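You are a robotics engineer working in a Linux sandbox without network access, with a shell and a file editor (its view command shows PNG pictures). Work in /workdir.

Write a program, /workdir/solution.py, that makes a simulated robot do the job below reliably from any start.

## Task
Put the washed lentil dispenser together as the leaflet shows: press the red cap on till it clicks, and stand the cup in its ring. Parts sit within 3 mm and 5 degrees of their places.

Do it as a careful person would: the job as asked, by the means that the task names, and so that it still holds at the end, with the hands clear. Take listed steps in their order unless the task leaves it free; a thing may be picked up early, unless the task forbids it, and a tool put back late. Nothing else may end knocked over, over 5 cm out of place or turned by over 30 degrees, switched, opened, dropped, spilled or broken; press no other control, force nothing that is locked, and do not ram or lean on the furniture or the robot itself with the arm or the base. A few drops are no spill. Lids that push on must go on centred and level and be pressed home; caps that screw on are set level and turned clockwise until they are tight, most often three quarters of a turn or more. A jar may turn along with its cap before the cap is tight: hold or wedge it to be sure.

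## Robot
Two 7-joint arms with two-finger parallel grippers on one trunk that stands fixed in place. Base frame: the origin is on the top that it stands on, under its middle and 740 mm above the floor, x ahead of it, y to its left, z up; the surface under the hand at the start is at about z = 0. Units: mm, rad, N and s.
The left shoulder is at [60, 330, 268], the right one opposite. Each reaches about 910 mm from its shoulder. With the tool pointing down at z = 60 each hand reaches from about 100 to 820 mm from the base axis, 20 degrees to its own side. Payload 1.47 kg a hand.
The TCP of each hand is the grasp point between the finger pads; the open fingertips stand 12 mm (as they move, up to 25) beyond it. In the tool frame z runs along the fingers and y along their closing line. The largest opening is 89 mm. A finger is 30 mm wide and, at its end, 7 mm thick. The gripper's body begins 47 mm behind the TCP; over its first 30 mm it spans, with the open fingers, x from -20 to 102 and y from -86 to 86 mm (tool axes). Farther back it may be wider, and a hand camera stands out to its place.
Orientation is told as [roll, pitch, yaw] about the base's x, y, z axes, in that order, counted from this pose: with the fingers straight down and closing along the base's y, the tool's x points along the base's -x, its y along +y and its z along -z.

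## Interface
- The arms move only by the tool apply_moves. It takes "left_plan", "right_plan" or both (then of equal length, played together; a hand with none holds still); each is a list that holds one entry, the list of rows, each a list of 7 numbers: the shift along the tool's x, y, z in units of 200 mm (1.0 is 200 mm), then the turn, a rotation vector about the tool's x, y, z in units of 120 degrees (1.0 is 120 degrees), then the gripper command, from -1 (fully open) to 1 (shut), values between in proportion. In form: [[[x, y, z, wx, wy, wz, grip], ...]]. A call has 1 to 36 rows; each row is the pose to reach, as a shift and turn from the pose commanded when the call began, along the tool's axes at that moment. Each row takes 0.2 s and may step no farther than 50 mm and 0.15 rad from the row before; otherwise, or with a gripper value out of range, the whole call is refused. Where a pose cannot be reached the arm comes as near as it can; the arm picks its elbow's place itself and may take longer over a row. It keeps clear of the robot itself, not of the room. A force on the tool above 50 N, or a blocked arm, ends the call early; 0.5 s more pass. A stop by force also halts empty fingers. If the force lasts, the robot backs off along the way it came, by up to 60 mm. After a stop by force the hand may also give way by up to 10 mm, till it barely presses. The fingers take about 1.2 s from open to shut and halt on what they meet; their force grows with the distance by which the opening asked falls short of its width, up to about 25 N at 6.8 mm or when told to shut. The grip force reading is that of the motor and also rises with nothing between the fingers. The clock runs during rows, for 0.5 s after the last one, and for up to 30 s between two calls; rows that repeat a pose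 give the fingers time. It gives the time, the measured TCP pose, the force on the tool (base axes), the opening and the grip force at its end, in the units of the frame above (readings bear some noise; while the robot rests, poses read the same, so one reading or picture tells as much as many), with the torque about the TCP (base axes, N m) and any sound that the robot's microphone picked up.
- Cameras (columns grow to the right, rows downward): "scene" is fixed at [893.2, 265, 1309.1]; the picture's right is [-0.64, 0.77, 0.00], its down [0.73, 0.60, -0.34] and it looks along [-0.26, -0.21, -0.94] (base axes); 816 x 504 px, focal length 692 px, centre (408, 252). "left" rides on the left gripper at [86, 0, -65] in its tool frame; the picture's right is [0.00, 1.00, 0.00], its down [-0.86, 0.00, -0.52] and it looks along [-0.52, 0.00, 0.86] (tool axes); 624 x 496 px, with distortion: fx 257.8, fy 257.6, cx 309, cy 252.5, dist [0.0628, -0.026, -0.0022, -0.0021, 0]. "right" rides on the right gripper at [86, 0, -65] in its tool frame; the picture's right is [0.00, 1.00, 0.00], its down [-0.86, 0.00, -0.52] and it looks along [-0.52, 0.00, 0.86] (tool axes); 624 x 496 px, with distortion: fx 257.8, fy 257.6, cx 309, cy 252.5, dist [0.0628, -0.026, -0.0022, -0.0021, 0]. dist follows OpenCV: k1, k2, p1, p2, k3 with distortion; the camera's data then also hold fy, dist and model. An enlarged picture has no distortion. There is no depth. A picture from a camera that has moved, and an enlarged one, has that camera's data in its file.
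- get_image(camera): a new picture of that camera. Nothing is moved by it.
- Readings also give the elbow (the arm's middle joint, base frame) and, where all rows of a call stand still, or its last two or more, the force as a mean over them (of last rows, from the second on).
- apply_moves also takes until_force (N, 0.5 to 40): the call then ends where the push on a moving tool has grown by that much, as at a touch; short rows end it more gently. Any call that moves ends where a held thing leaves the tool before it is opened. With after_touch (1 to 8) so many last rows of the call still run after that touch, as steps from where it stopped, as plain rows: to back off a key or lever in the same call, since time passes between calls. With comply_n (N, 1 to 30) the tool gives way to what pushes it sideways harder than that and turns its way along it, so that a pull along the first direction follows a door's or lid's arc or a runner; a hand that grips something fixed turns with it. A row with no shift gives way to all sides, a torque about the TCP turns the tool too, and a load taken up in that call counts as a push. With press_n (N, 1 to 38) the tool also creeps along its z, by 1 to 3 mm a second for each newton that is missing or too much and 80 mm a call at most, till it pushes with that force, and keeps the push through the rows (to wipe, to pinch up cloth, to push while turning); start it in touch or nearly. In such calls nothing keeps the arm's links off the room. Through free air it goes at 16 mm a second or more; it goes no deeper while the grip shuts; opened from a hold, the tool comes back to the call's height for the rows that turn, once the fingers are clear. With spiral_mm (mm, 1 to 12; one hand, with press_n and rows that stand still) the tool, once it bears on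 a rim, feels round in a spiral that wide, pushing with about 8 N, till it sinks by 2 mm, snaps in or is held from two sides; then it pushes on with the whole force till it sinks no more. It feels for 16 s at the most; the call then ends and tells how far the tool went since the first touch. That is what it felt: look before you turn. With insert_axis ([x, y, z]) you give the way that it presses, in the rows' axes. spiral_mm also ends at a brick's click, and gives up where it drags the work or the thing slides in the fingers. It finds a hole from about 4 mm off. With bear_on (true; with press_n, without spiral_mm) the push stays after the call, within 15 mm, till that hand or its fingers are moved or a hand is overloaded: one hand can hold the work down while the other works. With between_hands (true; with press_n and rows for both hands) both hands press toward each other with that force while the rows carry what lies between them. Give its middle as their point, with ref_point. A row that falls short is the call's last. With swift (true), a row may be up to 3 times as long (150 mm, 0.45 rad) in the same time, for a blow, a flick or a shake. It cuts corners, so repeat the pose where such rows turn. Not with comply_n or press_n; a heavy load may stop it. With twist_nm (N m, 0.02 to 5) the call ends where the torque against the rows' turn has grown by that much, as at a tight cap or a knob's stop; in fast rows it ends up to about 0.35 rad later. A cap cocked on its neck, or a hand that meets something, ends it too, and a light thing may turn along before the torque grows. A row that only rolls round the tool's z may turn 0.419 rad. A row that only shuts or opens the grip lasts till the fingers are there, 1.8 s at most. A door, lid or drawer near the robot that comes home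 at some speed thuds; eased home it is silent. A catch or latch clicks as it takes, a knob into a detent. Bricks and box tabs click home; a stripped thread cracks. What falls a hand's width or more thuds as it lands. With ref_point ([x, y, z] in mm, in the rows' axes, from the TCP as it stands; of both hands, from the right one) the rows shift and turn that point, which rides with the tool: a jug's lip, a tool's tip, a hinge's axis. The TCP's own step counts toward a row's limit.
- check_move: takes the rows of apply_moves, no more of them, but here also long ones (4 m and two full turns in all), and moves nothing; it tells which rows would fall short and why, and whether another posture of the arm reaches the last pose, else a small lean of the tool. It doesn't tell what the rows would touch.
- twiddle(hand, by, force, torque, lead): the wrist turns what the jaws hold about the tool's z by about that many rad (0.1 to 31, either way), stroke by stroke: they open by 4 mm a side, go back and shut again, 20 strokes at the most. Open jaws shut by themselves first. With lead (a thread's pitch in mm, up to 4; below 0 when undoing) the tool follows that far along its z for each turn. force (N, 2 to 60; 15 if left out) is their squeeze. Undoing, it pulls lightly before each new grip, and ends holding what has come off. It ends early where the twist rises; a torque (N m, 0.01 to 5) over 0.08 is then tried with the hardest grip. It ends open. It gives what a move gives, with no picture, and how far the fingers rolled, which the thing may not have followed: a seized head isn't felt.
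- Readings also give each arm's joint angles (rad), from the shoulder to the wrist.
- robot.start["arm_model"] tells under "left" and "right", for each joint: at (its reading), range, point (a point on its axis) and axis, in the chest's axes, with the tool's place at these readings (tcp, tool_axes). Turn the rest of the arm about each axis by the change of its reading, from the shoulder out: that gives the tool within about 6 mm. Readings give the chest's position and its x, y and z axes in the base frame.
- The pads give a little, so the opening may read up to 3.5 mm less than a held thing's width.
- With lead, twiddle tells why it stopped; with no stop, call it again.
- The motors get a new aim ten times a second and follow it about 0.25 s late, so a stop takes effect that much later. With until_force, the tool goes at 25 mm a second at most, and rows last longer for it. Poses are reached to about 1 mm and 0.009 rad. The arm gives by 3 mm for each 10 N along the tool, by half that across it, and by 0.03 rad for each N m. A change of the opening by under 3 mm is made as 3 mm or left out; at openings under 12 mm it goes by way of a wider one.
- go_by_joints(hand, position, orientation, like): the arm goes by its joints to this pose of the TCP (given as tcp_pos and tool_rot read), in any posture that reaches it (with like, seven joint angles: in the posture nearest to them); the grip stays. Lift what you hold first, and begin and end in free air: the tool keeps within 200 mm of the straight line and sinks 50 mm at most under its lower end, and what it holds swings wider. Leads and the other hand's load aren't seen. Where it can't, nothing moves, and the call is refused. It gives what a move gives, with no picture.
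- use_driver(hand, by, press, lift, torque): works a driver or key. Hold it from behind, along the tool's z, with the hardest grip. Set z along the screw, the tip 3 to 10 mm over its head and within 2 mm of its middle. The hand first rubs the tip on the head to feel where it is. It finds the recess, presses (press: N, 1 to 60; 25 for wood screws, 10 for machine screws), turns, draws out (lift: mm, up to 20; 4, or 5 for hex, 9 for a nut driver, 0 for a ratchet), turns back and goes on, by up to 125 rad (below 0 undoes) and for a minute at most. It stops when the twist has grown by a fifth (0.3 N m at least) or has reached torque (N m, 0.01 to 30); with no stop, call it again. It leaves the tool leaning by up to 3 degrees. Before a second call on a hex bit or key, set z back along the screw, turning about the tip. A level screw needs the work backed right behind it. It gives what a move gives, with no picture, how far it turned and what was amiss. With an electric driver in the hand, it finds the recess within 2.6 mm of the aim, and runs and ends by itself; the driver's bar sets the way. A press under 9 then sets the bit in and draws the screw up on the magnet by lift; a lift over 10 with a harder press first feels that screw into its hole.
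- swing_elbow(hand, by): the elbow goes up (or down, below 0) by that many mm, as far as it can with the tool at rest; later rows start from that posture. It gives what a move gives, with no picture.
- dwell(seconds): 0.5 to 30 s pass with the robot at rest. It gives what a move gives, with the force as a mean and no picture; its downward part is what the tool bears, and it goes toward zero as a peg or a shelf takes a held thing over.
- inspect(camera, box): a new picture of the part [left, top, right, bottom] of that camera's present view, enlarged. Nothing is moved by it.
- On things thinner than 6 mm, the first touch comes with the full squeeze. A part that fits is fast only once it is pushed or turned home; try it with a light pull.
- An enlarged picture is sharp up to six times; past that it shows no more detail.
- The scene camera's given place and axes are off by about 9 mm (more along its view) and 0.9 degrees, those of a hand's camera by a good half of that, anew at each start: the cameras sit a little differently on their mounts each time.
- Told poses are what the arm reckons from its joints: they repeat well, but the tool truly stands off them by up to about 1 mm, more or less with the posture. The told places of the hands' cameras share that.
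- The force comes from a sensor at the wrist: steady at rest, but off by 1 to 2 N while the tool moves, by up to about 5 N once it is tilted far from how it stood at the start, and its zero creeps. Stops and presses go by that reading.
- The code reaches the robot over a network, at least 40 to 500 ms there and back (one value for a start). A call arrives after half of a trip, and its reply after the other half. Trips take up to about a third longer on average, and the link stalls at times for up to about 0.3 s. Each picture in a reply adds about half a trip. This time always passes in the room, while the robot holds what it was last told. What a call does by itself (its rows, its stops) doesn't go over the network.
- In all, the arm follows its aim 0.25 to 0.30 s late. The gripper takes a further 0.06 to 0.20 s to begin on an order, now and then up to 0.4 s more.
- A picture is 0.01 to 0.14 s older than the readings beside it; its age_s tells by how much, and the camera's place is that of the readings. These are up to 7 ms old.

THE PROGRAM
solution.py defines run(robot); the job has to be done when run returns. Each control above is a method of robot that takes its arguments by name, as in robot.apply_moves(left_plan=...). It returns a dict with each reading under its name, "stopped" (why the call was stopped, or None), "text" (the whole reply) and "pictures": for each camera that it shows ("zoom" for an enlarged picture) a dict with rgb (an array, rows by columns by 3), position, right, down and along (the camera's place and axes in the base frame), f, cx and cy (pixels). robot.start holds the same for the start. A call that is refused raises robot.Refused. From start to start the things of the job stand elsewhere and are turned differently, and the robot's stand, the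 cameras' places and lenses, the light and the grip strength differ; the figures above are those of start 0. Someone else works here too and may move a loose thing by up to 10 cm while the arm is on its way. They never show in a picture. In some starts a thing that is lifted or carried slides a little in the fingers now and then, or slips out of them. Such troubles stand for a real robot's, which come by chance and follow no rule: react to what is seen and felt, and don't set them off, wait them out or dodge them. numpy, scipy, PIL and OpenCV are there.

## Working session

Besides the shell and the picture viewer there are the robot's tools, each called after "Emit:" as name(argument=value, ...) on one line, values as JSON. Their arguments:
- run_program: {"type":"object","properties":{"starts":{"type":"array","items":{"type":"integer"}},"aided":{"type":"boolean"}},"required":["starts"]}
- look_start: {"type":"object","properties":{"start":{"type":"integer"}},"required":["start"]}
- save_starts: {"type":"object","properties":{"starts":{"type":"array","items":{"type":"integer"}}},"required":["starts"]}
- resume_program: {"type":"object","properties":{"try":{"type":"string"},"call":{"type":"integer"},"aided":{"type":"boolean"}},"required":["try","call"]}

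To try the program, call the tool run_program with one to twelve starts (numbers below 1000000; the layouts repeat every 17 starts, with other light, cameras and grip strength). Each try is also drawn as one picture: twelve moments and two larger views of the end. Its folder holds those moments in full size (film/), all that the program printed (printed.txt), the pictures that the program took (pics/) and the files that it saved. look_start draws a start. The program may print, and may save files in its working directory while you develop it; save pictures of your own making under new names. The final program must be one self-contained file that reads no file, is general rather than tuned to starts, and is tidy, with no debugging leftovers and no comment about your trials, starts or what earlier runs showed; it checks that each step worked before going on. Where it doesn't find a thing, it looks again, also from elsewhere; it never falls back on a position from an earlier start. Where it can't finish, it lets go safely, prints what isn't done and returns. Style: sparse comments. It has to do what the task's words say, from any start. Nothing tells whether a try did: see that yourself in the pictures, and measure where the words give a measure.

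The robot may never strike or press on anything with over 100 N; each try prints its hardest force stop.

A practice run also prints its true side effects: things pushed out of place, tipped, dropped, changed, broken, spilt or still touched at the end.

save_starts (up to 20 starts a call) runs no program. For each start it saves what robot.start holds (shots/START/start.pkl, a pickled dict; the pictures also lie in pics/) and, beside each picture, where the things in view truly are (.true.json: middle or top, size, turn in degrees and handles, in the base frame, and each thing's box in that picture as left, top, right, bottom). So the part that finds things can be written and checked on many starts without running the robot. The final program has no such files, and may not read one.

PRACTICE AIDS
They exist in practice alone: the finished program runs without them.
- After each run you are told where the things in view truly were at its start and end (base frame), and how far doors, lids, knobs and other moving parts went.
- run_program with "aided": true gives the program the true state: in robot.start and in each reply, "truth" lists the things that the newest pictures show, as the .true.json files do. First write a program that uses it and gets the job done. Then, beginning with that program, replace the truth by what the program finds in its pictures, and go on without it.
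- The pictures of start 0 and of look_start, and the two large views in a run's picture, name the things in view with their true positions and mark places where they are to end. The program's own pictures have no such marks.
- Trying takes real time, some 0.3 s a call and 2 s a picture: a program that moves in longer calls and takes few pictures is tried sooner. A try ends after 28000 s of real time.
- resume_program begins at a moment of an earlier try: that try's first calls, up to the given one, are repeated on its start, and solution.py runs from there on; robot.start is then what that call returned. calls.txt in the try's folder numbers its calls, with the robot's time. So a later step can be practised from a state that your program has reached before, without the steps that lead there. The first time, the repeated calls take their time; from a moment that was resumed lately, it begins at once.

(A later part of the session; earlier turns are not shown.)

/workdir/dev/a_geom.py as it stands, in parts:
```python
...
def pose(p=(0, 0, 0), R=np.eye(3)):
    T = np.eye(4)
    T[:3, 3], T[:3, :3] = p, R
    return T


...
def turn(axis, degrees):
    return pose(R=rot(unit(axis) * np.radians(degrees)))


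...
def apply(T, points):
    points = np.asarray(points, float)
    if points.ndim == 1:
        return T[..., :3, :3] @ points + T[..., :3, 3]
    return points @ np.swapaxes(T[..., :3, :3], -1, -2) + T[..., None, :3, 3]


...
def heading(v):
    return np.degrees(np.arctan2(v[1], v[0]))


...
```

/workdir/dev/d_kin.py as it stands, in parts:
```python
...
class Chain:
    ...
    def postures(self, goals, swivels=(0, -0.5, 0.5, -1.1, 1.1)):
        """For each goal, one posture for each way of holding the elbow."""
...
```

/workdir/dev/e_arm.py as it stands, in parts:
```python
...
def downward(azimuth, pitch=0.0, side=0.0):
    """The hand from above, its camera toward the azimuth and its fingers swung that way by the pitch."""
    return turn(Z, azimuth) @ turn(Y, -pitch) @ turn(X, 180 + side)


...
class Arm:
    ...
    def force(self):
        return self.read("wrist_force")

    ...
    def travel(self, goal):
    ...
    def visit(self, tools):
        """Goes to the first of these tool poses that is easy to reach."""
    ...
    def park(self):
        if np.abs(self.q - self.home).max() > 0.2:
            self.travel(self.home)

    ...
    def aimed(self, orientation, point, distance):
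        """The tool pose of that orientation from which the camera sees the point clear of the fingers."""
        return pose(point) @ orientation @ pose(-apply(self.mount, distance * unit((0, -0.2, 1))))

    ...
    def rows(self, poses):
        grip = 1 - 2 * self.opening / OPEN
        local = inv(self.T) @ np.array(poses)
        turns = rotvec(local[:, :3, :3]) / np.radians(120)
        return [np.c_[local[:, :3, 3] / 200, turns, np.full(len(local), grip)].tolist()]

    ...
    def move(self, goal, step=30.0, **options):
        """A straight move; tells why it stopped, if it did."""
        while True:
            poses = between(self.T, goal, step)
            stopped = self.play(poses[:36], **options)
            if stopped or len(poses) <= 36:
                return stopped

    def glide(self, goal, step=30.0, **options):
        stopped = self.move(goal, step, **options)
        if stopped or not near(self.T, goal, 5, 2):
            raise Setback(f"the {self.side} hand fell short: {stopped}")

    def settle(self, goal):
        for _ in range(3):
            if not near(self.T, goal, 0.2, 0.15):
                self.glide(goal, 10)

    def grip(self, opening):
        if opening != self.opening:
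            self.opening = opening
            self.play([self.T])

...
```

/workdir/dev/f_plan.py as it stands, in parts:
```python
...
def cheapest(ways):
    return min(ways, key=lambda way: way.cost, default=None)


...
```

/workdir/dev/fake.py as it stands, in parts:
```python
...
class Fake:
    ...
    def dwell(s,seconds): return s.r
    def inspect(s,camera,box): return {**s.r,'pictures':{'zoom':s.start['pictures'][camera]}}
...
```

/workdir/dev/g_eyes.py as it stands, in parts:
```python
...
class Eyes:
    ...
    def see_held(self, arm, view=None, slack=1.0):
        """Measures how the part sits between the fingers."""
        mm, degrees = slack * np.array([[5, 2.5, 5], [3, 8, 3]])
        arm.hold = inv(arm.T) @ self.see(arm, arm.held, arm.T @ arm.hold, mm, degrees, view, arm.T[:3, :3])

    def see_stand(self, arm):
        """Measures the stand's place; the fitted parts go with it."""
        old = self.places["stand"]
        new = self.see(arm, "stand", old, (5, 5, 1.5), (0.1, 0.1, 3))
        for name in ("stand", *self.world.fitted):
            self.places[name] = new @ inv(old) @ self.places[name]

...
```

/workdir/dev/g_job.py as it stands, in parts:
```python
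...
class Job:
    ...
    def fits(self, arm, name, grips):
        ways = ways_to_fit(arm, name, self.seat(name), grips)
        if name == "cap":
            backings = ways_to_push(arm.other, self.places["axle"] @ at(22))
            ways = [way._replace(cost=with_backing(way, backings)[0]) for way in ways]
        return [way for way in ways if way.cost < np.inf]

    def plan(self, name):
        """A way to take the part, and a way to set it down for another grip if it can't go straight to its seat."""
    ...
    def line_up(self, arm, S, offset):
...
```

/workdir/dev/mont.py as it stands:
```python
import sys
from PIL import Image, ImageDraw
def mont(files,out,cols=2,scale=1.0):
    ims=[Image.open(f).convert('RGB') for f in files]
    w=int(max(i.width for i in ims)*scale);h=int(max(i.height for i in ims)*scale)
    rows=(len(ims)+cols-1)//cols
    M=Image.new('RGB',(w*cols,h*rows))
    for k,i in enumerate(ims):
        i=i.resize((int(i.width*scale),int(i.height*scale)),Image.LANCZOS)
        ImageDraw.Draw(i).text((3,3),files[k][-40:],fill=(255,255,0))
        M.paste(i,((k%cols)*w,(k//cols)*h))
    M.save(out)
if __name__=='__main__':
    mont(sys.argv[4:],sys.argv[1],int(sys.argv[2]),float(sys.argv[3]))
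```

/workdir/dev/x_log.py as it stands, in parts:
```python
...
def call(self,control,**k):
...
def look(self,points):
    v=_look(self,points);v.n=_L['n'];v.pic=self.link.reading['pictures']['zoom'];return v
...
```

Emit:
resume_program(try="015_start10", call=321, aided=true)

```text
start 10: the program ran to its end; ended at 480 s after 10 calls; force stops 0; side effects: disp axle is still touched; disp cap is still touched; picture: runs/016_start10/film.png
truly, at the start (base frame, mm): dispenser stand middle [471.0, 48.0, 52.0], turned 19.0 degrees; drip tray middle [653.0, -345.0, 20.0], turned -162.0 degrees; wheel housing middle [455.0, 240.0, 49.0], turned 90.0 degrees; paddle wheel middle [456.0, 340.0, 39.0], turned 0.0 degrees; knob axle middle [540.0, 318.0, 28.0], turned 92.0 degrees; lentil hopper middle [368.0, -327.0, 52.0], turned 24.0 degrees; stone sieve middle [569.0, -185.0, 20.0], turned 163.0 degrees; hopper lid middle [637.0, -25.0, 15.0], turned 167.0 degrees; portion cup middle [663.0, 139.0, 24.0], turned 7.0 degrees; axle cap middle [584.0, 231.0, 20.0], turned -179.0 degrees; dispenser leaflet middle [194.0, -13.0, 133.0], turned 90.0 degrees; wheel board middle [525.0, 320.0, 20.0], turned 90.0 degrees; hopper board middle [532.0, -260.0, 5.0], turned 93.0 degrees
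truly, at the end (base frame, mm): dispenser stand middle [471.0, 48.0, 52.0], turned 19.0 degrees; drip tray middle [475.0, 39.0, 25.0], turned 18.0 degrees; wheel housing middle [470.0, 50.0, 130.0], turned 19.0 degrees; paddle wheel middle [469.0, 50.0, 139.0], turned -169.0 degrees; knob axle middle [459.0, 47.0, 138.0], turned -168.0 degrees; lentil hopper middle [368.0, -327.0, 52.0], turned 24.0 degrees; stone sieve middle [569.0, -185.0, 20.0], turned 163.0 degrees; hopper lid middle [637.0, -25.0, 15.0], turned 167.0 degrees; portion cup middle [663.0, 139.0, 24.0], turned 7.0 degrees; axle cap middle [509.0, 65.0, 139.0], turned 115.0 degrees; dispenser leaflet middle [194.0, -13.0, 133.0], turned 90.0 degrees; wheel board middle [522.0, 319.0, 20.0], turned 91.0 degrees; hopper board middle [532.0, -260.0, 5.0], turned 93.0 degrees
s l -513.0 z158.9 F-0.9 [ 0.9  0.3 -0.1] rot [   0.7   -0.4 -160.6] tq [-0.   0.1  0. ] r -383.9 z148.8 F0.3 [-0.4  0.3  0.2] rot [-22.7 -24.3  28.1] tq [-0.1  0.  -0. ] [] None
0 l -512.7 z159.3 F-3.5 [3.4 0.9 0. ] rot [   0.7   -0.2 -160.5] tq [0. 0. 0.] r -384.1 z148.5 F2.8 [-2.7 -0.8  0.4] rot [-22.7 -24.2  28.1] tq [-0.1  0.  -0.1] [] None
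1 l -512.1 z160.0 F-4.9 [4.8 1.2 0.4] rot [   0.8    0.1 -160.8] tq [0. 0. 0.] r -383.8 z148.1 F3.9 [-3.7 -1.1  0.3] rot [-22.7 -24.1  28.2] tq [-0.1  0.1 -0.1] [] None
2 l -511.6 z160.2 F-6.7 [6.3 2.2 0. ] rot [   0.9    0.2 -160.7] tq [0. 0. 0.] r -383.4 z148.0 F5.5 [-5.3 -1.6  0.1] rot [-22.8 -24.   28.2] tq [-0.1  0.1 -0.1] [] None
3 l -511.3 z160.5 F-8.2 [7.7 2.9 0. ] rot [   0.7    0.3 -160.6] tq [ 0. -0.  0.] r -383.5 z147.9 F8.3 [-7.8 -2.9  1.1] rot [-22.8 -23.9  28.2] tq [-0.1  0.1 -0.1] [] None
clock: 473.2
left_tcp_pos: [517.5, 65.9, 160.5]
left_tool_rot: [0.013, 0.005, -2.803]
left_wrist_force: [7.7, 2.9, 0.0]
left_mean force: [7.53, 2.59, -0.17]
left_torque: [0.02, -0.02, 0.0]
left_finger_gap: 22.0
left_gripper_force: 28.0
left_joint angles: [0.492, 0.251, 0.031, 1.93, -0.003, 0.946, 0.862]
left_elbow: [167.9, 269.9, 539.1]
right_tcp_pos: [394.7, 30.0, 147.9]
right_tool_rot: [-0.398, -0.417, 0.492]
right_wrist_force: [-7.8, -2.9, 1.1]
right_mean force: [-7.6, -2.88, 1.0]
right_torque: [-0.06, 0.09, -0.09]
right_finger_gap: 0.0
right_gripper_force: 22.1
right_joint angles: [1.033, 0.117, -0.024, 2.229, -0.794, 0.815, -1.974]
right_elbow: [105.0, -257.1, 552.9]
left joints allow a turn about the tool's z of: [4.014, -2.269]
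right joints allow a turn about the tool's z of: [5.061, -1.047]
chest position: [-0.0, 0.1, 268.1]
chest axes: [[1.0, 0.0, 0.0], [0.0, 1.0, 0.0], [0.0, 0.0, 1.0]]
4 l -510.9 z161.0 F-9.5 [9.2 2.4 0.1] rot [   1.     0.4 -160.6] tq [ 0.  -0.1  0. ] r -383.3 z147.6 F10.3 [-9.8 -3.3  1.4] rot [-22.8 -23.8  28.2] tq [-0.1  0.1 -0.1] [] None
5 l -510.4 z161.4 F-10.9 [10.5  2.9  0.4] rot [   1.     0.5 -160.5] tq [ 0.1 -0.   0. ] r -382.9 z147.2 F11.1 [-10.5  -3.6   1.2] rot [-22.8 -23.8  28.2] tq [-0.1  0.1 -0.1] [] None
6 l -509.8 z161.9 F-12.3 [11.6  4.1  0.7] rot [   1.     0.6 -160.4] tq [ 0.1 -0.1  0. ] r -382.6 z146.8 F13.5 [-12.7  -4.5   0.8] rot [-22.9 -23.6  28.3] tq [-0.1  0.2 -0.1] [] None
d l -509.9 z161.6 F-12.5 [11.9  3.8  0.1] rot [   1.     0.6 -160.4] tq [ 0.1 -0.1  0. ] r -382.6 z146.8 F13.5 [-12.8  -4.3   0.8] rot [-22.9 -23.6  28.3] tq [-0.1  0.2 -0.1] [] None
```

```bash
cd /workdir/dev; cat > ../solution.py <<'E'
import numpy as np
from scipy.spatial.transform import Rotation as Ro
np.set_printoptions(suppress=True,precision=1)
DOWN=np.diag([-1.,1,-1])
S=('left','right')
def run(robot):
    r=robot.dwell(seconds=.5)
    ax=np.array([np.cos(np.radians(-161.3)),np.sin(np.radians(-161.3)),0]);sd=np.cross([0,0,1],ax);B=np.array([ax,sd,[0,0,1]])
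    def R(s): return Ro.from_euler('xyz',r[s+'_tool_rot']).as_matrix()@DOWN
    def P(s): return np.array(r[s+'_tcp_pos'])
    R0={s:R(s) for s in S};P0={s:P(s) for s in S};F0={s:np.array(r[s+'_wrist_force']) for s in S}
    def F(s): return B@(np.array(r.get(s+'_mean force',r[s+'_wrist_force']))-F0[s])
    def row(s,d): return [[[*(R(s).T@d/200),*(Ro.from_matrix(R(s).T@R0[s]).as_rotvec()/np.radians(120)),1]]*3]
    def show(t): print(t,*['%s %s F%s'%(s[0],B@(P(s)-P0[s]),F(s)) for s in S],[l for l in r['text'].split('\n') if 'heard' in l] or '',r.get('stopped') or '')
    tgt=P0['left']+np.array([0,0,1.2])
    def step(dl,dr=0):
        e=tgt-P('left');e=e-ax*(e@ax)
        return robot.apply_moves(left_plan=row('left',e+dl*ax),right_plan=row('right',P0['right']-P('right')-dr*ax))
    r=step(9);show('a')
    for k in range(22):
        f=-F('left')[0]
        r=step(1.5 if f<3 else 2,0 if f<3 else 1);show(k)
        if 'click' in r['text'] or -F('left')[0]>32: break
    print([k for k in r if 'eard' in k or 'ound' in k])
    robot.inspect(camera='left',box=[230,150,390,330])
E
grep -n . ../runs/015_start10/calls.txt | sed -n 314,318p
```

```text
314:314 458.0 s dwell
315:315 458.3 s inspect
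316:316 459.4 s apply_moves
317:317 460.4 s apply_moves
318:318 461.3 s apply_moves
```

Emit:
resume_program(try="015_start10", call=318)

```text
start 10: the program ran to its end; ended at 493 s after 24 calls; force stops 0; side effects: disp housing is still touched; disp axle is still touched; disp cap is still touched; picture: runs/017_start10/film.png
truly, at the start (base frame, mm): dispenser stand middle [471.0, 48.0, 52.0], turned 19.0 degrees; drip tray middle [653.0, -345.0, 20.0], turned -162.0 degrees; wheel housing middle [455.0, 240.0, 49.0], turned 90.0 degrees; paddle wheel middle [456.0, 340.0, 39.0], turned 0.0 degrees; knob axle middle [540.0, 318.0, 28.0], turned 92.0 degrees; lentil hopper middle [368.0, -327.0, 52.0], turned 24.0 degrees; stone sieve middle [569.0, -185.0, 20.0], turned 163.0 degrees; hopper lid middle [637.0, -25.0, 15.0], turned 167.0 degrees; portion cup middle [663.0, 139.0, 24.0], turned 7.0 degrees; axle cap middle [584.0, 231.0, 20.0], turned -179.0 degrees; dispenser leaflet middle [194.0, -13.0, 133.0], turned 90.0 degrees; wheel board middle [525.0, 320.0, 20.0], turned 90.0 degrees; hopper board middle [532.0, -260.0, 5.0], turned 93.0 degrees
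truly, at the end (base frame, mm): dispenser stand middle [471.0, 48.0, 52.0], turned 19.0 degrees; drip tray middle [475.0, 39.0, 25.0], turned 18.0 degrees; wheel housing middle [470.0, 50.0, 129.0], turned 19.0 degrees; paddle wheel middle [471.0, 51.0, 137.0], turned 112.0 degrees; knob axle middle [463.0, 48.0, 137.0], turned 119.0 degrees; lentil hopper middle [368.0, -327.0, 52.0], turned 24.0 degrees; stone sieve middle [569.0, -185.0, 20.0], turned 163.0 degrees; hopper lid middle [637.0, -25.0, 15.0], turned 167.0 degrees; portion cup middle [663.0, 139.0, 24.0], turned 7.0 degrees; axle cap middle [504.0, 61.0, 138.0], turned 113.0 degrees; dispenser leaflet middle [194.0, -13.0, 133.0], turned 90.0 degrees; wheel board middle [522.0, 319.0, 20.0], turned 91.0 degrees; hopper board middle [532.0, -260.0, 5.0], turned 93.0 degrees
a l [ 8.6 -0.1  0.9] F[0.  0.3 0.1] r [0. 0. 0.] F[0.  0.1 0.1]  
0 l [10.2  0.1  0.6] F[-0.1  0.1  0.2] r [0. 0. 0.] F[0.  0.1 0.1]  
1 l [11.8  0.2  1.8] F[-0.2 -0.1  0. ] r [0. 0. 0.] F[-0.   0.   0.1]  
2 l [13.5  0.3  0.6] F[ 0.1 -0.   0.1] r [0. 0. 0.] F[-0.  0.  0.]  
3 l [14.5 -0.8  1.6] F[0.1 0.1 0.1] r [0. 0. 0.] F[0. 0. 0.]  
4 l [15.8  0.9  1.5] F[-0.1 -0.   0.3] r [0. 0. 0.] F[0.1 0.  0.1]  
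5 l [17.6 -0.7  0.6] F[-0.1  0.   0.4] r [0.  0.1 0. ] F[0.  0.1 0. ]  
6 l [19.6  0.2  1.8] F[-0.  -0.   0.1] r [0. 0. 0.] F[0.1 0.  0.1]  
7 l [20.5 -0.4  1.3] F[-0.  -0.1  0. ] r [0. 0. 0.] F[0.  0.1 0. ]  
8 l [21.9  0.4  1.3] F[-0.6  0.  -0.1] r [ 0.2 -0.1  0. ] F[0.3 0.  0.1]  
9 l [22.8 -0.3  1.3] F[-3.1  0.2 -0.4] r [ 0.8 -0.4 -0.2] F[3.1 0.3 0.7]  
10 l [22.6 -0.4  1.3] F[-5.7  0.8 -0.1] r [ 0.5  0.  -0.3] F[6.7 0.1 1.4]  
11 l [22.9 -0.6  1.9] F[-8.9  0.9 -0.6] r [ 0.7 -0.5 -0.4] F[8.9 0.3 1. ]  
12 l [22.8 -0.4  2.5] F[-12.    0.2  -0.1] r [ 0.4 -0.7 -0.7] F[12.8  0.8  2.2]  
13 l [22.6 -0.4  2.4] F[-14.3  -0.1   1.4] r [ 0.3 -0.1 -0.6] F[16.2  0.2  1.7]  
14 l [22.5 -0.3  2. ] F[-17.9   0.1   1.6] r [ 0.3  0.3 -0.6] F[17.4 -0.6  0.1]  
15 l [22.5 -0.6  2.1] F[-19.9   0.8   1.1] r [ 0.1 -0.1 -0.5] F[20.7  1.2  2.1]  
16 l [23.6 -0.6  1.7] F[-21.7  -0.2   2.6] r [-0.2 -0.2 -0.3] F[21.6  1.   0.8]  
17 l [23.9 -0.6  2. ] F[-24.4  -0.1   2.4] r [-0.1 -0.3 -0.3] F[24.   0.4  1.1]  
18 l [24.  -0.6  1.9] F[-27.3  -0.9   2.5] r [-0.1 -0.2 -0.3] F[27.4  1.5  2.2]  
19 l [23.9 -0.6  1.5] F[-28.9  -1.6   3.1] r [-0.1 -0.4  0.1] F[28.3  0.9  1.3]  
20 l [24.4 -0.1  1.9] F[-32.9  -0.8   2.8] r [ 0.3 -0.5 -0.4] F[31.6  0.6  2.3]  
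[]
```

```bash
cd /workdir/runs/017_start10; ls pics film | tail -22 | tr '\n' ' '; ls /workdir/pics | head -30 | tr '\n' ' '; f=$(ls pics/*zoom*.png pics/*zoom*.jpg 2>/dev/null | tail -1); python ../../dev/mont.py /tmp/m.png 2 1 $f ../015_start10/o0055.jpg
```

```text
film: 00_378s.png 01_378s.png 02_399s.png 03_399s.png 04_421s.png 05_421s.png 06_445s.png 07_445s.png 08_469s.png 09_469s.png 10_493s.png 11_493s.png  pics: 385_zoom.json 385_zoom.png 
```

View /tmp/m.png

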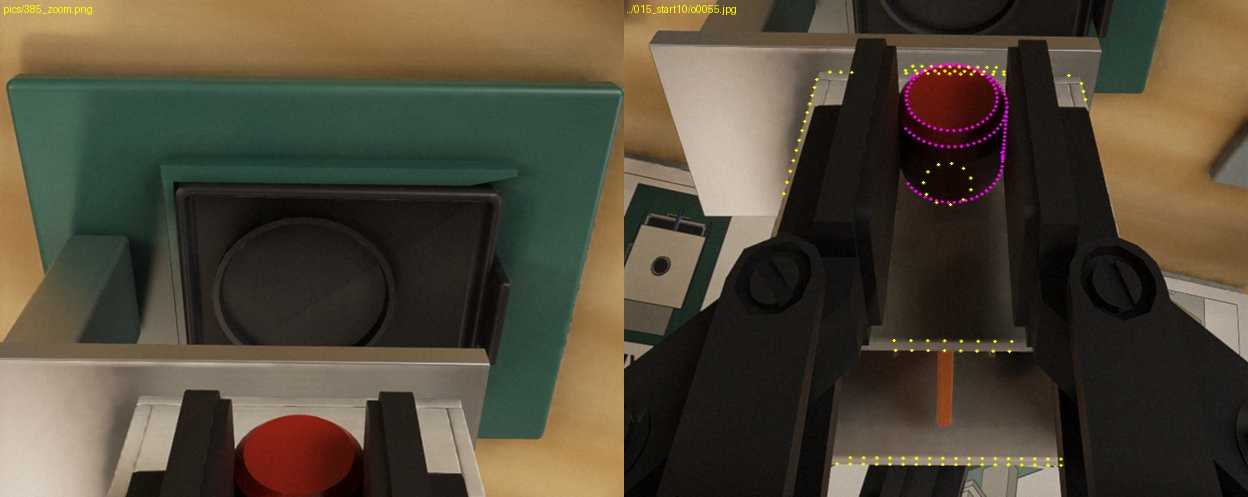

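```bash
cd /workdir; cat > solution.py <<'E'
def run(robot):
    r=robot.dwell(seconds=.5)
    robot.inspect(camera='left',box=[240,270,380,460])
    robot.inspect(camera='right',box=[240,270,380,460])
    print(r['text'][-300:])
E
for d in runs/00*; do echo $d $(ls $d/pics | grep -c png); done; tail -3 runs/017_start10/calls.txt
```

```text
runs/002_start1 13
runs/003_start0 23
runs/004_start0 28
runs/005_start0 11
runs/006_start7 3
runs/007_start0 3
runs/008_start0 8
runs/009_start0 36
340 491.4 s apply_moves
341 492.7 s apply_moves
342 492.9 s inspect
```

Emit:
resume_program(try="017_start10", call=341, aided=true)

```text
start 10: the program ran to its end; ended at 495 s after 3 calls; force stops 0; side effects: disp housing is still touched; disp axle is still touched; disp cap is still touched; picture: runs/018_start10/film.png
truly, at the start (base frame, mm): dispenser stand middle [471.0, 48.0, 52.0], turned 19.0 degrees; drip tray middle [653.0, -345.0, 20.0], turned -162.0 degrees; wheel housing middle [455.0, 240.0, 49.0], turned 90.0 degrees; paddle wheel middle [456.0, 340.0, 39.0], turned 0.0 degrees; knob axle middle [540.0, 318.0, 28.0], turned 92.0 degrees; lentil hopper middle [368.0, -327.0, 52.0], turned 24.0 degrees; stone sieve middle [569.0, -185.0, 20.0], turned 163.0 degrees; hopper lid middle [637.0, -25.0, 15.0], turned 167.0 degrees; portion cup middle [663.0, 139.0, 24.0], turned 7.0 degrees; axle cap middle [584.0, 231.0, 20.0], turned -179.0 degrees; dispenser leaflet middle [194.0, -13.0, 133.0], turned 90.0 degrees; wheel board middle [525.0, 320.0, 20.0], turned 90.0 degrees; hopper board middle [532.0, -260.0, 5.0], turned 93.0 degrees
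truly, at the end (base frame, mm): dispenser stand middle [471.0, 48.0, 52.0], turned 19.0 degrees; drip tray middle [475.0, 39.0, 25.0], turned 18.0 degrees; wheel housing middle [470.0, 50.0, 129.0], turned 19.0 degrees; paddle wheel middle [471.0, 51.0, 137.0], turned 112.0 degrees; knob axle middle [463.0, 48.0, 137.0], turned 119.0 degrees; lentil hopper middle [368.0, -327.0, 52.0], turned 24.0 degrees; stone sieve middle [569.0, -185.0, 20.0], turned 163.0 degrees; hopper lid middle [637.0, -25.0, 15.0], turned 167.0 degrees; portion cup middle [663.0, 139.0, 24.0], turned 7.0 degrees; axle cap middle [504.0, 61.0, 138.0], turned 113.0 degrees; dispenser leaflet middle [194.0, -13.0, 133.0], turned 90.0 degrees; wheel board middle [522.0, 319.0, 20.0], turned 91.0 degrees; hopper board middle [532.0, -260.0, 5.0], turned 93.0 degrees
.47]
right_torque: [-0.16, 0.4, -0.21]
right_finger_gap: 0.0
right_gripper_force: 22.3
right_joint angles: [1.03, 0.115, -0.023, 2.232, -0.815, 0.808, -1.953]
right_elbow: [105.1, -257.0, 553.0]
chest position: [-0.0, 0.1, 268.1]
chest axes: [[1.0, 0.0, 0.0001], [0.0, 1.0, 0.0], [-0.0001, 0.0, 1.0]]
```

```bash
cd /workdir; python dev/mont.py /tmp/m.png 2 1 runs/018_start10/pics/*zoom.png; python dev/mont.py /tmp/m2.png 6 0.3 runs/003_start0/pics/*zoom.png runs/002_start1/pics/*zoom.png
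```

```text
(no output)
```

View /tmp/m.png

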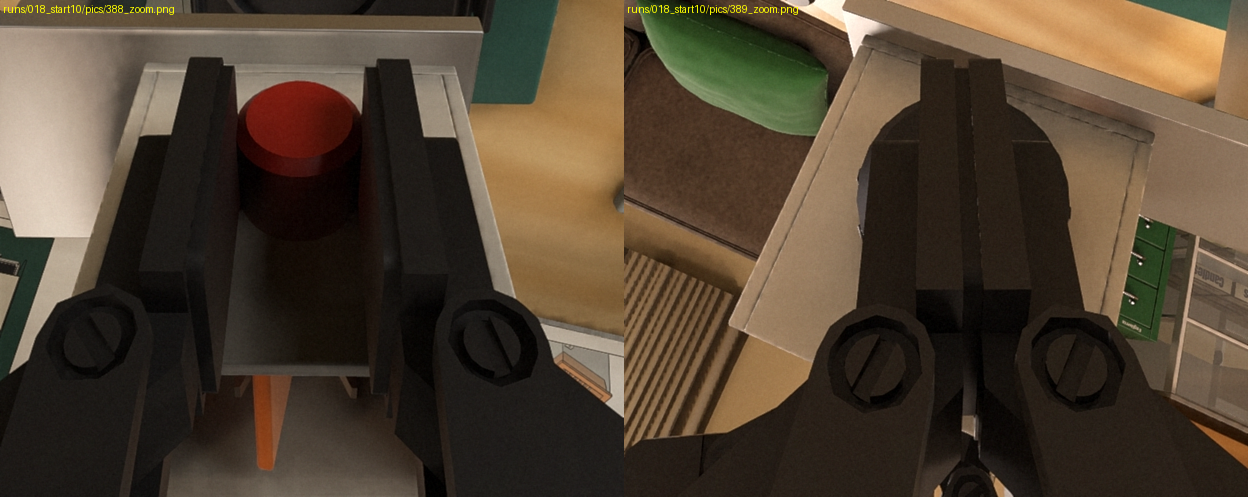

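View /tmp/m2.png

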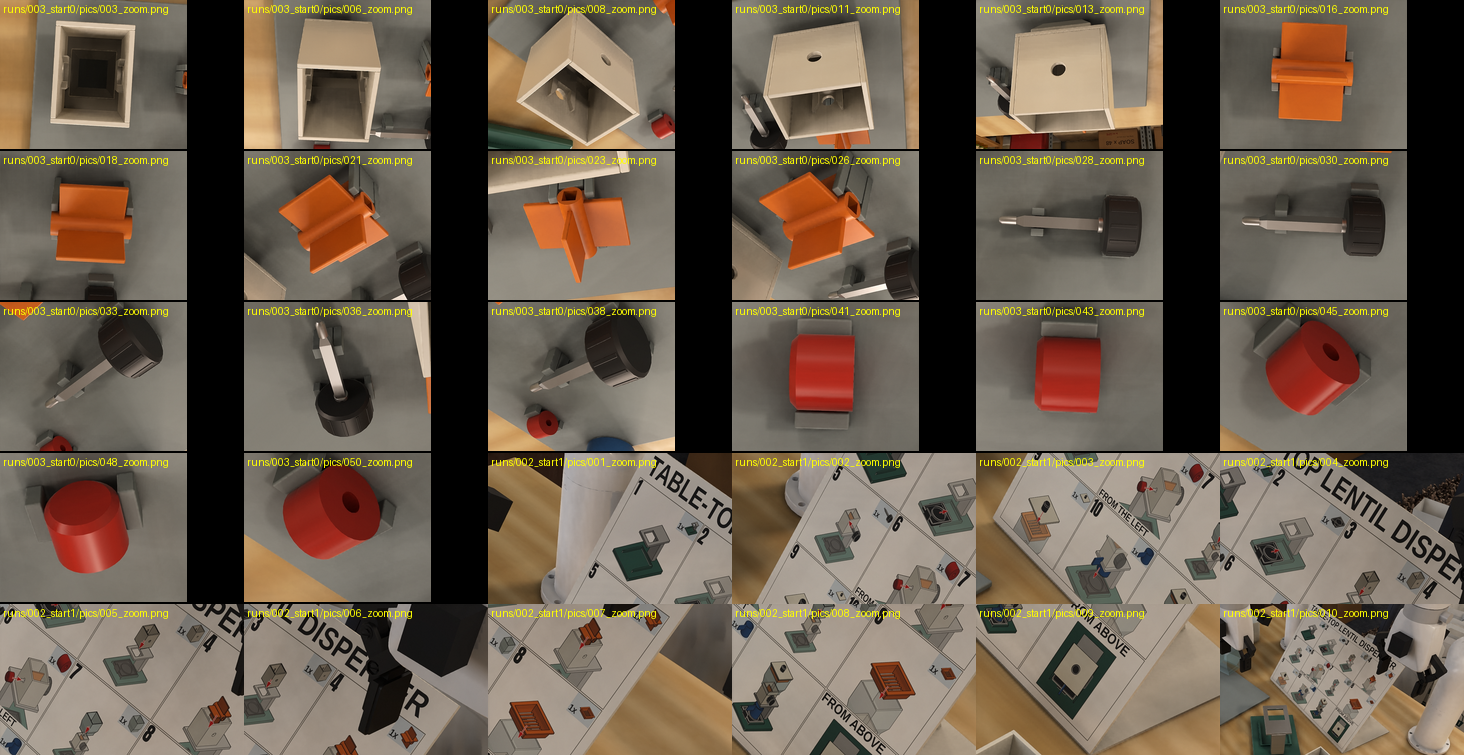

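```bash
cd /workdir; python dev/mont.py /tmp/m.png 2 1 runs/003_start0/pics/0{28,30,08,11}_zoom.png
```

```text
(no output)
```

View /tmp/m.png

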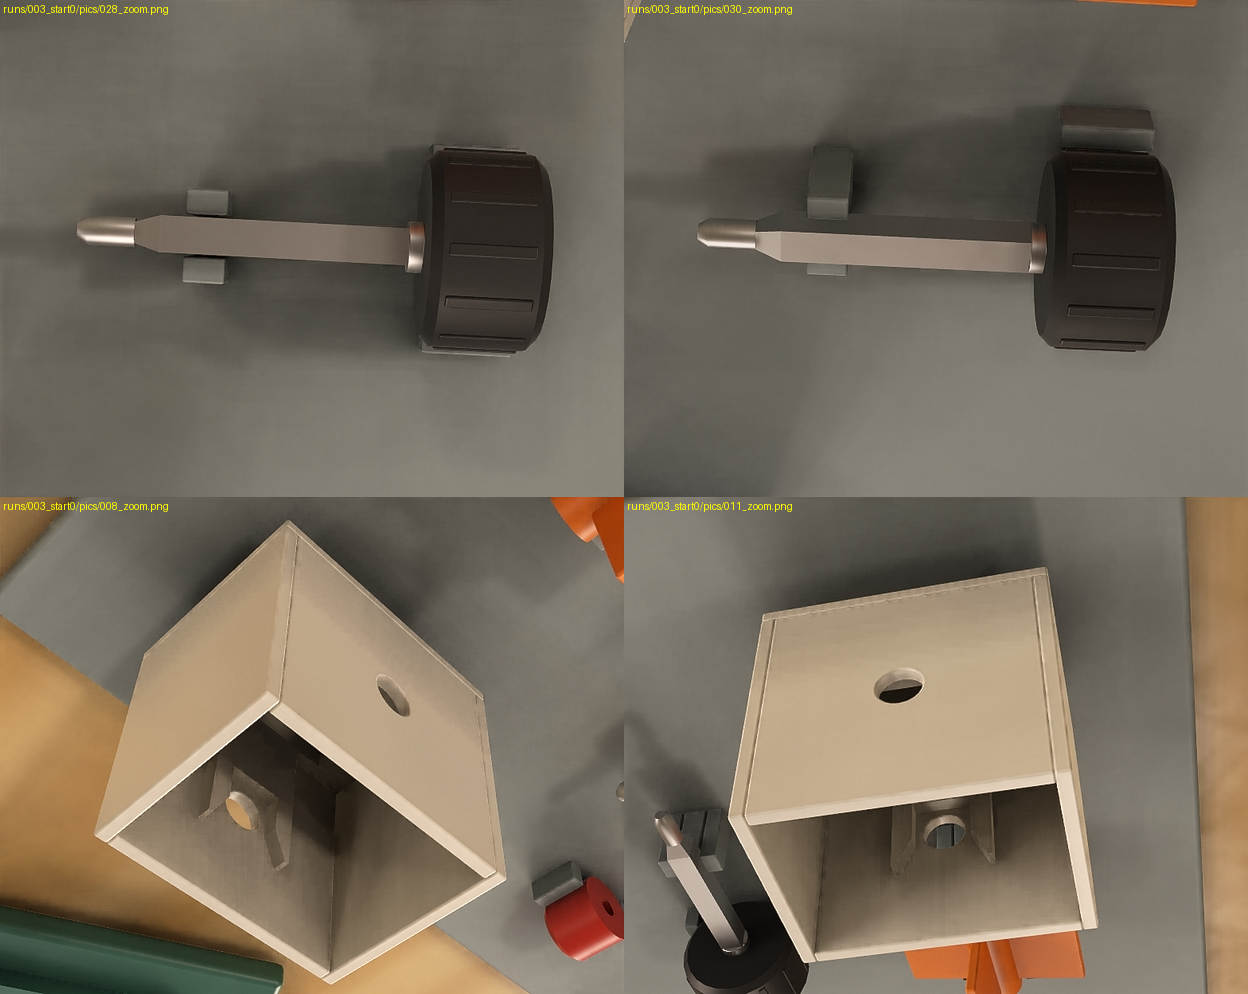

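```bash
cd /workdir/dev; cat > x_exp.py <<'E'

def run(robot):
    job=Job(robot);R,L=job.arms;R.opening=L.opening=0
    ax=job.places['housing'][:3,0]*np.sign(job.places['housing'][:3,0]@job.places['stand'][:3,0])
    TL,TR=L.T,R.T
    for k in range(9):
        f=-L.force@ax
        if f<1.5: break
        d=min(f,7)*0.5
        r=job.link.call('apply_moves',left_plan=L.rows([pose(-d*ax)@TL]*3),right_plan=R.rows([pose(d*ax)@TR]*3))
        print('%.1f %.1f'%(L.force@ax,R.force@ax),(L.T-TL)[:3,3]@ax,(R.T-TR)[:3,3]@ax)
    L.grip(36);L.glide(at(z=70)@L.T,5)
    R.glide(pose(15*ax)@R.T,5);R.glide(at(z=80)@R.T);R.park()
    H=job.places['housing']
    for x in(-28,28):
        p=apply(job.places['stand'],(x,2.7,137))
        L.visit([L.aimed(downward(heading(ax)+a,20),p,190) for a in(90,-90)])
        v=L.look(p+30*STAR)
E
python build.py x_log x_exp; cat build.py
```

```text
import sys,os
D='/workdir/dev/'
mods=['a_geom','b_models','c_view','c_vision','d_kin','d_grips','e_arm','f_plan','g_eyes','g_job']+sys.argv[1:]
open('/workdir/solution.py','w').write(''.join(open(D+m+'.py').read() for m in mods if os.path.exists(D+m+'.py')))
```

Emit:
resume_program(try="017_start10", call=341, aided=true)

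```text
start 10: the program crashed; ended at 499 s after 4 calls; force stops 0; side effects: disp housing is still touched; disp axle is still touched; picture: runs/019_start10/film.png
truly, at the start (base frame, mm): dispenser stand middle [471.0, 48.0, 52.0], turned 19.0 degrees; drip tray middle [653.0, -345.0, 20.0], turned -162.0 degrees; wheel housing middle [455.0, 240.0, 49.0], turned 90.0 degrees; paddle wheel middle [456.0, 340.0, 39.0], turned 0.0 degrees; knob axle middle [540.0, 318.0, 28.0], turned 92.0 degrees; lentil hopper middle [368.0, -327.0, 52.0], turned 24.0 degrees; stone sieve middle [569.0, -185.0, 20.0], turned 163.0 degrees; hopper lid middle [637.0, -25.0, 15.0], turned 167.0 degrees; portion cup middle [663.0, 139.0, 24.0], turned 7.0 degrees; axle cap middle [584.0, 231.0, 20.0], turned -179.0 degrees; dispenser leaflet middle [194.0, -13.0, 133.0], turned 90.0 degrees; wheel board middle [525.0, 320.0, 20.0], turned 90.0 degrees; hopper board middle [532.0, -260.0, 5.0], turned 93.0 degrees
truly, at the end (base frame, mm): dispenser stand middle [471.0, 48.0, 52.0], turned 19.0 degrees; drip tray middle [475.0, 39.0, 25.0], turned 18.0 degrees; wheel housing middle [475.0, 47.0, 173.0], turned 17.0 degrees; paddle wheel middle [468.0, 45.0, 178.0], turned -176.0 degrees; knob axle middle [466.0, 44.0, 174.0], turned -176.0 degrees; lentil hopper middle [368.0, -327.0, 52.0], turned 24.0 degrees; stone sieve middle [569.0, -185.0, 20.0], turned 163.0 degrees; hopper lid middle [637.0, -25.0, 15.0], turned 167.0 degrees; portion cup middle [663.0, 139.0, 24.0], turned 7.0 degrees; axle cap middle [492.0, 53.0, 208.0], turned 176.0 degrees; dispenser leaflet middle [194.0, -13.0, 133.0], turned 90.0 degrees; wheel board middle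 [522.0, 319.0, 20.0], turned 91.0 degrees; hopper board middle [532.0, -260.0, 5.0], turned 93.0 degrees
Traceback (most recent call last):
  File "solution.py", line 1656, in run
    L.grip(36);L.glide(at(z=70)@L.T,5)
               ~~~~~~~^^^^^^^^^^^^^^^^
  File "solution.py", line 1126, in glide
    raise Setback(f"the {self.side} hand fell short: {stopped}")
<run_path>.Setback: the left hand fell short: None
```

```bash
cd /workdir; python - <<'E'
import cv2,numpy as np
ims=[]
for f,c in (('runs/013_start10/o0251.jpg',None),('runs/013_start11/o0255.jpg',(324,294)),('runs/015_start10/o0049.jpg',(322,216))):
    im=cv2.imread(f)
    if c is None: c=(330,295)
    ims.append(cv2.resize(im[c[1]-50:c[1]+50,c[0]-50:c[0]+50],None,fx=4,fy=4,interpolation=cv2.INTER_CUBIC))
cv2.imwrite('/tmp/m.png',np.hstack(ims))
E
python dev/mont.py /tmp/m2.png 2 1 runs/003_start0/pics/0{03,06,13}_zoom.png runs/002_start1/pics/002_zoom.png
```

```text
(no output)
```

View /tmp/m.png

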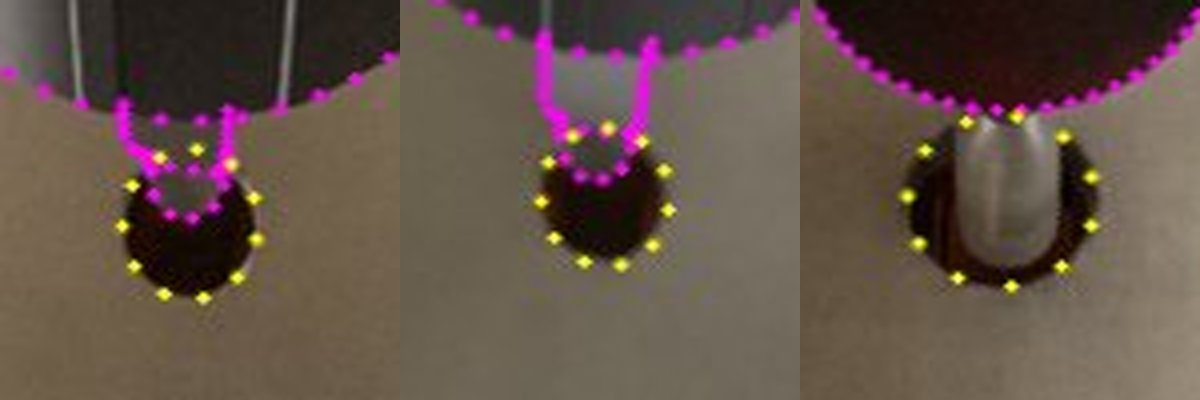

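View /tmp/m2.png

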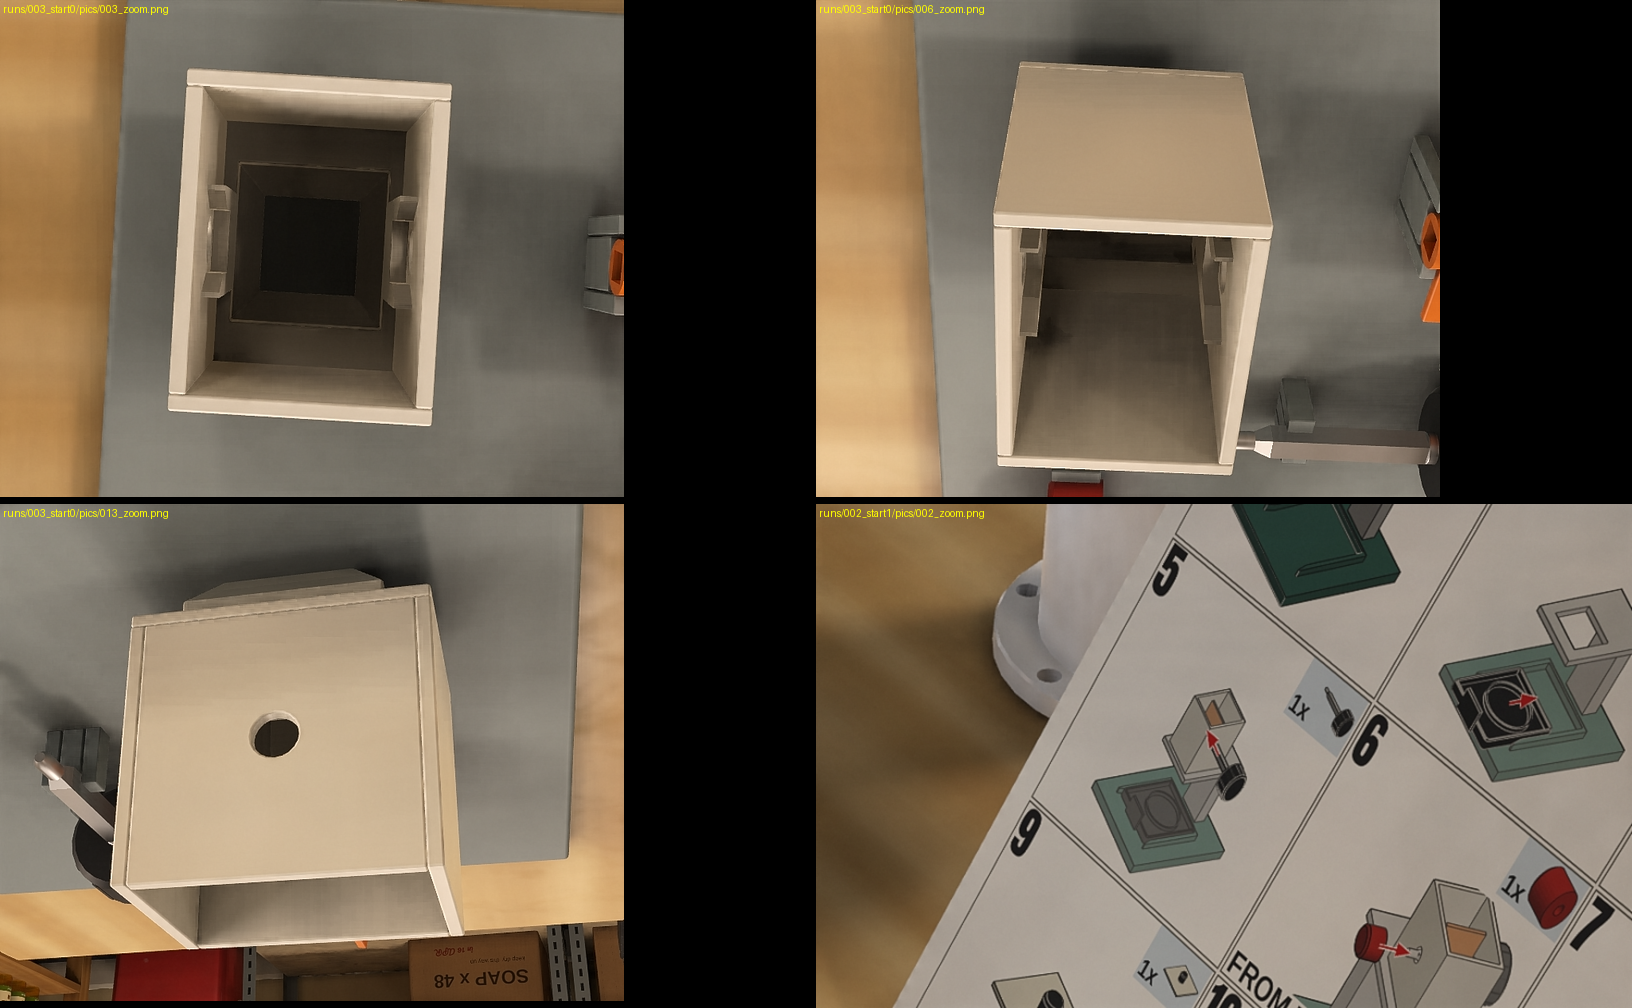

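```bash
cd /workdir/dev; cp ../runs/013_start10/state0214.pkl resume.pkl; cat > x_exp.py <<'E'

def run(robot):
    job=Job(robot);self=job
    job.places['housing']=job.places['housing']@turn(Z,180)
    take,down=job.plan('axle');job.take('axle',take);arm=take.arm;name='axle'
    way = cheapest(self.fits(arm, name, [arm.pinch._replace(T=inv(arm.hold))]))
    arm.travel(way.postures[0])
    self.eyes.see_held(arm)
    self.eyes.see_stand(arm)
    seat = self.seat(name)
    arm.settle(seat @ pose(way.offsets[0]) @ way.part @ inv(arm.hold))
    for offset in way.offsets[1:]:
        arm.glide(seat @ pose(offset) @ way.part @ inv(arm.hold), 10)
        seat = self.line_up(arm, way.part, offset)
    seat=self.seat(name)@at(*(inv(self.seat(name))@seat)[:3,3]*(0,1,0))
    G=lambda x,y,z: seat@at(x,y,z)@way.part@inv(arm.hold)
    B=seat[:3,:3].T
    def F(): return B@np.array(job.link.call('dwell',seconds=.5)[arm.side+'_wrist_force'])
    F0=F()
    arm.move(G(7,0,0),2,until_force=5)
    pickle.dump((seat,way.part,arm.hold,F0),open('exp.pkl','wb'));print('n',_L['n'],arm.side)
    def show(t): print(t,(inv(seat)@arm.T@arm.hold)[:3,3],F()-F0)
    for y,z in [(0,0),(0,-1),(0,-2),(0,0),(0,1),(0,2),(0,0),(1,0),(2,0),(0,0),(-1,0),(-2,0),(0,0)]:
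        arm.move(G(7,y,z));show((y,z))
    for x in (4,3,2,1,0,-1,-2):
        arm.move(G(x,0,0));show(x)
E
python build.py x_log x_exp
```

```text
(no output)
```

Emit:
resume_program(try="013_start10", call=214, aided=true)

```text
start 10: the program ran to its end; ended at 407 s after 83 calls; force stops 0; side effects: disp axle is still touched; picture: runs/020_start10/film.png
truly, at the start (base frame, mm): dispenser stand middle [471.0, 48.0, 52.0], turned 19.0 degrees; drip tray middle [653.0, -345.0, 20.0], turned -162.0 degrees; wheel housing middle [455.0, 240.0, 49.0], turned 90.0 degrees; paddle wheel middle [456.0, 340.0, 39.0], turned 0.0 degrees; knob axle middle [540.0, 318.0, 28.0], turned 92.0 degrees; lentil hopper middle [368.0, -327.0, 52.0], turned 24.0 degrees; stone sieve middle [569.0, -185.0, 20.0], turned 163.0 degrees; hopper lid middle [637.0, -25.0, 15.0], turned 167.0 degrees; portion cup middle [663.0, 139.0, 24.0], turned 7.0 degrees; axle cap middle [584.0, 231.0, 20.0], turned -179.0 degrees; dispenser leaflet middle [194.0, -13.0, 133.0], turned 90.0 degrees; wheel board middle [525.0, 320.0, 20.0], turned 90.0 degrees; hopper board middle [532.0, -260.0, 5.0], turned 93.0 degrees
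truly, at the end (base frame, mm): dispenser stand middle [471.0, 48.0, 52.0], turned 19.0 degrees; drip tray middle [475.0, 39.0, 25.0], turned 18.0 degrees; wheel housing middle [469.0, 50.0, 130.0], turned 19.0 degrees; paddle wheel middle [469.0, 49.0, 138.0], turned -87.0 degrees; knob axle middle [476.0, 52.0, 138.0], turned -40.0 degrees; lentil hopper middle [368.0, -327.0, 52.0], turned 24.0 degrees; stone sieve middle [569.0, -185.0, 20.0], turned 163.0 degrees; hopper lid middle [637.0, -25.0, 15.0], turned 167.0 degrees; portion cup middle [663.0, 139.0, 24.0], turned 7.0 degrees; axle cap middle [585.0, 231.0, 20.0], turned 0.0 degrees; wheel board middle [524.0, 320.0, 20.0], turned 90.0 degrees; dispenser leaflet middle [194.0, -13.0, 133.0], turned 90.0 degrees; hopper board middle [532.0, -260.0, 5.0], turned 93.0 degrees; teal t-shirt middle [287.0, -554.0, 40.0], its own corners (two of the hem, then the upper outer ends) [[226.0, -580.0, 5.0], [277.0, -533.0, 5.0], [394.0, -566.0, 5.0], [311.0, -594.0, 5.0]], the middle of its top edge [303.0, -573.0, 83.0], 17% lying open; clothes basket middle [305.0, -542.0, 45.0], turned 90.0 degrees
n 41 left
(0, 0) [6.8 0.3 0. ] [-0.7  0.2  3.2]
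(0, -1) [6.8 0.2 0. ] [-0.6  0.3  3. ]
(0, -2) [ 7.3 -0.3  0. ] [-1.2  1.   6.4]
(0, 0) [ 7.3 -0.3 -0.1] [-0.8  1.5  7.1]
(0, 1) [ 7.1 -0.2 -0.1] [1.  0.2 4.5]
(0, 2) [ 6.6  0.9 -0. ] [-0.1 -0.2  1.1]
(0, 0) [ 7.6  0.1 -0.3] [-0.2 -0.3  0.7]
(1, 0) [ 7.1  0.8 -0.1] [-0.3 -0.2  0.3]
(2, 0) [6.6 1.5 0.2] [-0.8 -2.   0.5]
(0, 0) [ 7.7  0.9 -0. ] [0.2 0.3 1.5]
(-1, 0) [ 6.2 -1.4 -0.2] [-0.2  0.7  0.8]
(-2, 0) [ 6.4 -1.7 -0.1] [-0.4 -0.4  0.9]
(0, 0) [ 8.2 -0.2 -0.1] [-0.1  0.3  0.3]
4 [3.2 0.4 0.2] [-0.4 -0.7  0.4]
3 [ 3.1 -0.3 -0. ] [ 0.1 -0.1  0.6]
2 [2.2 0.  0.1] [ 0.3 -0.1  0.3]
1 [ 0.8  0.  -0. ] [0.9 0.2 0.4]
0 [0.6 0.6 0.2] [ 2.8 -0.3  0.2]
-1 [0.5 0.3 0.4] [4.8 0.4 1.5]
-2 [-0.3 -0.   1.7] [7.  0.1 2.4]
```

```bash
cd /workdir; python - <<'E'
import cv2,numpy as np
a=cv2.imread('runs/002_start1/pics/009_zoom.png');b=cv2.imread('runs/002_start1/pics/003_zoom.png');c=cv2.imread('runs/002_start1/pics/008_zoom.png')
print(a.shape)
cv2.imwrite('/tmp/m.png',np.hstack([cv2.resize(a[130:430,230:530],None,fx=2.2,fy=2.2,interpolation=cv2.INTER_CUBIC),cv2.resize(b[0:220,430:650],None,fx=3,fy=3,interpolation=cv2.INTER_CUBIC)]))
E
```

```text
(504, 816, 3)
```

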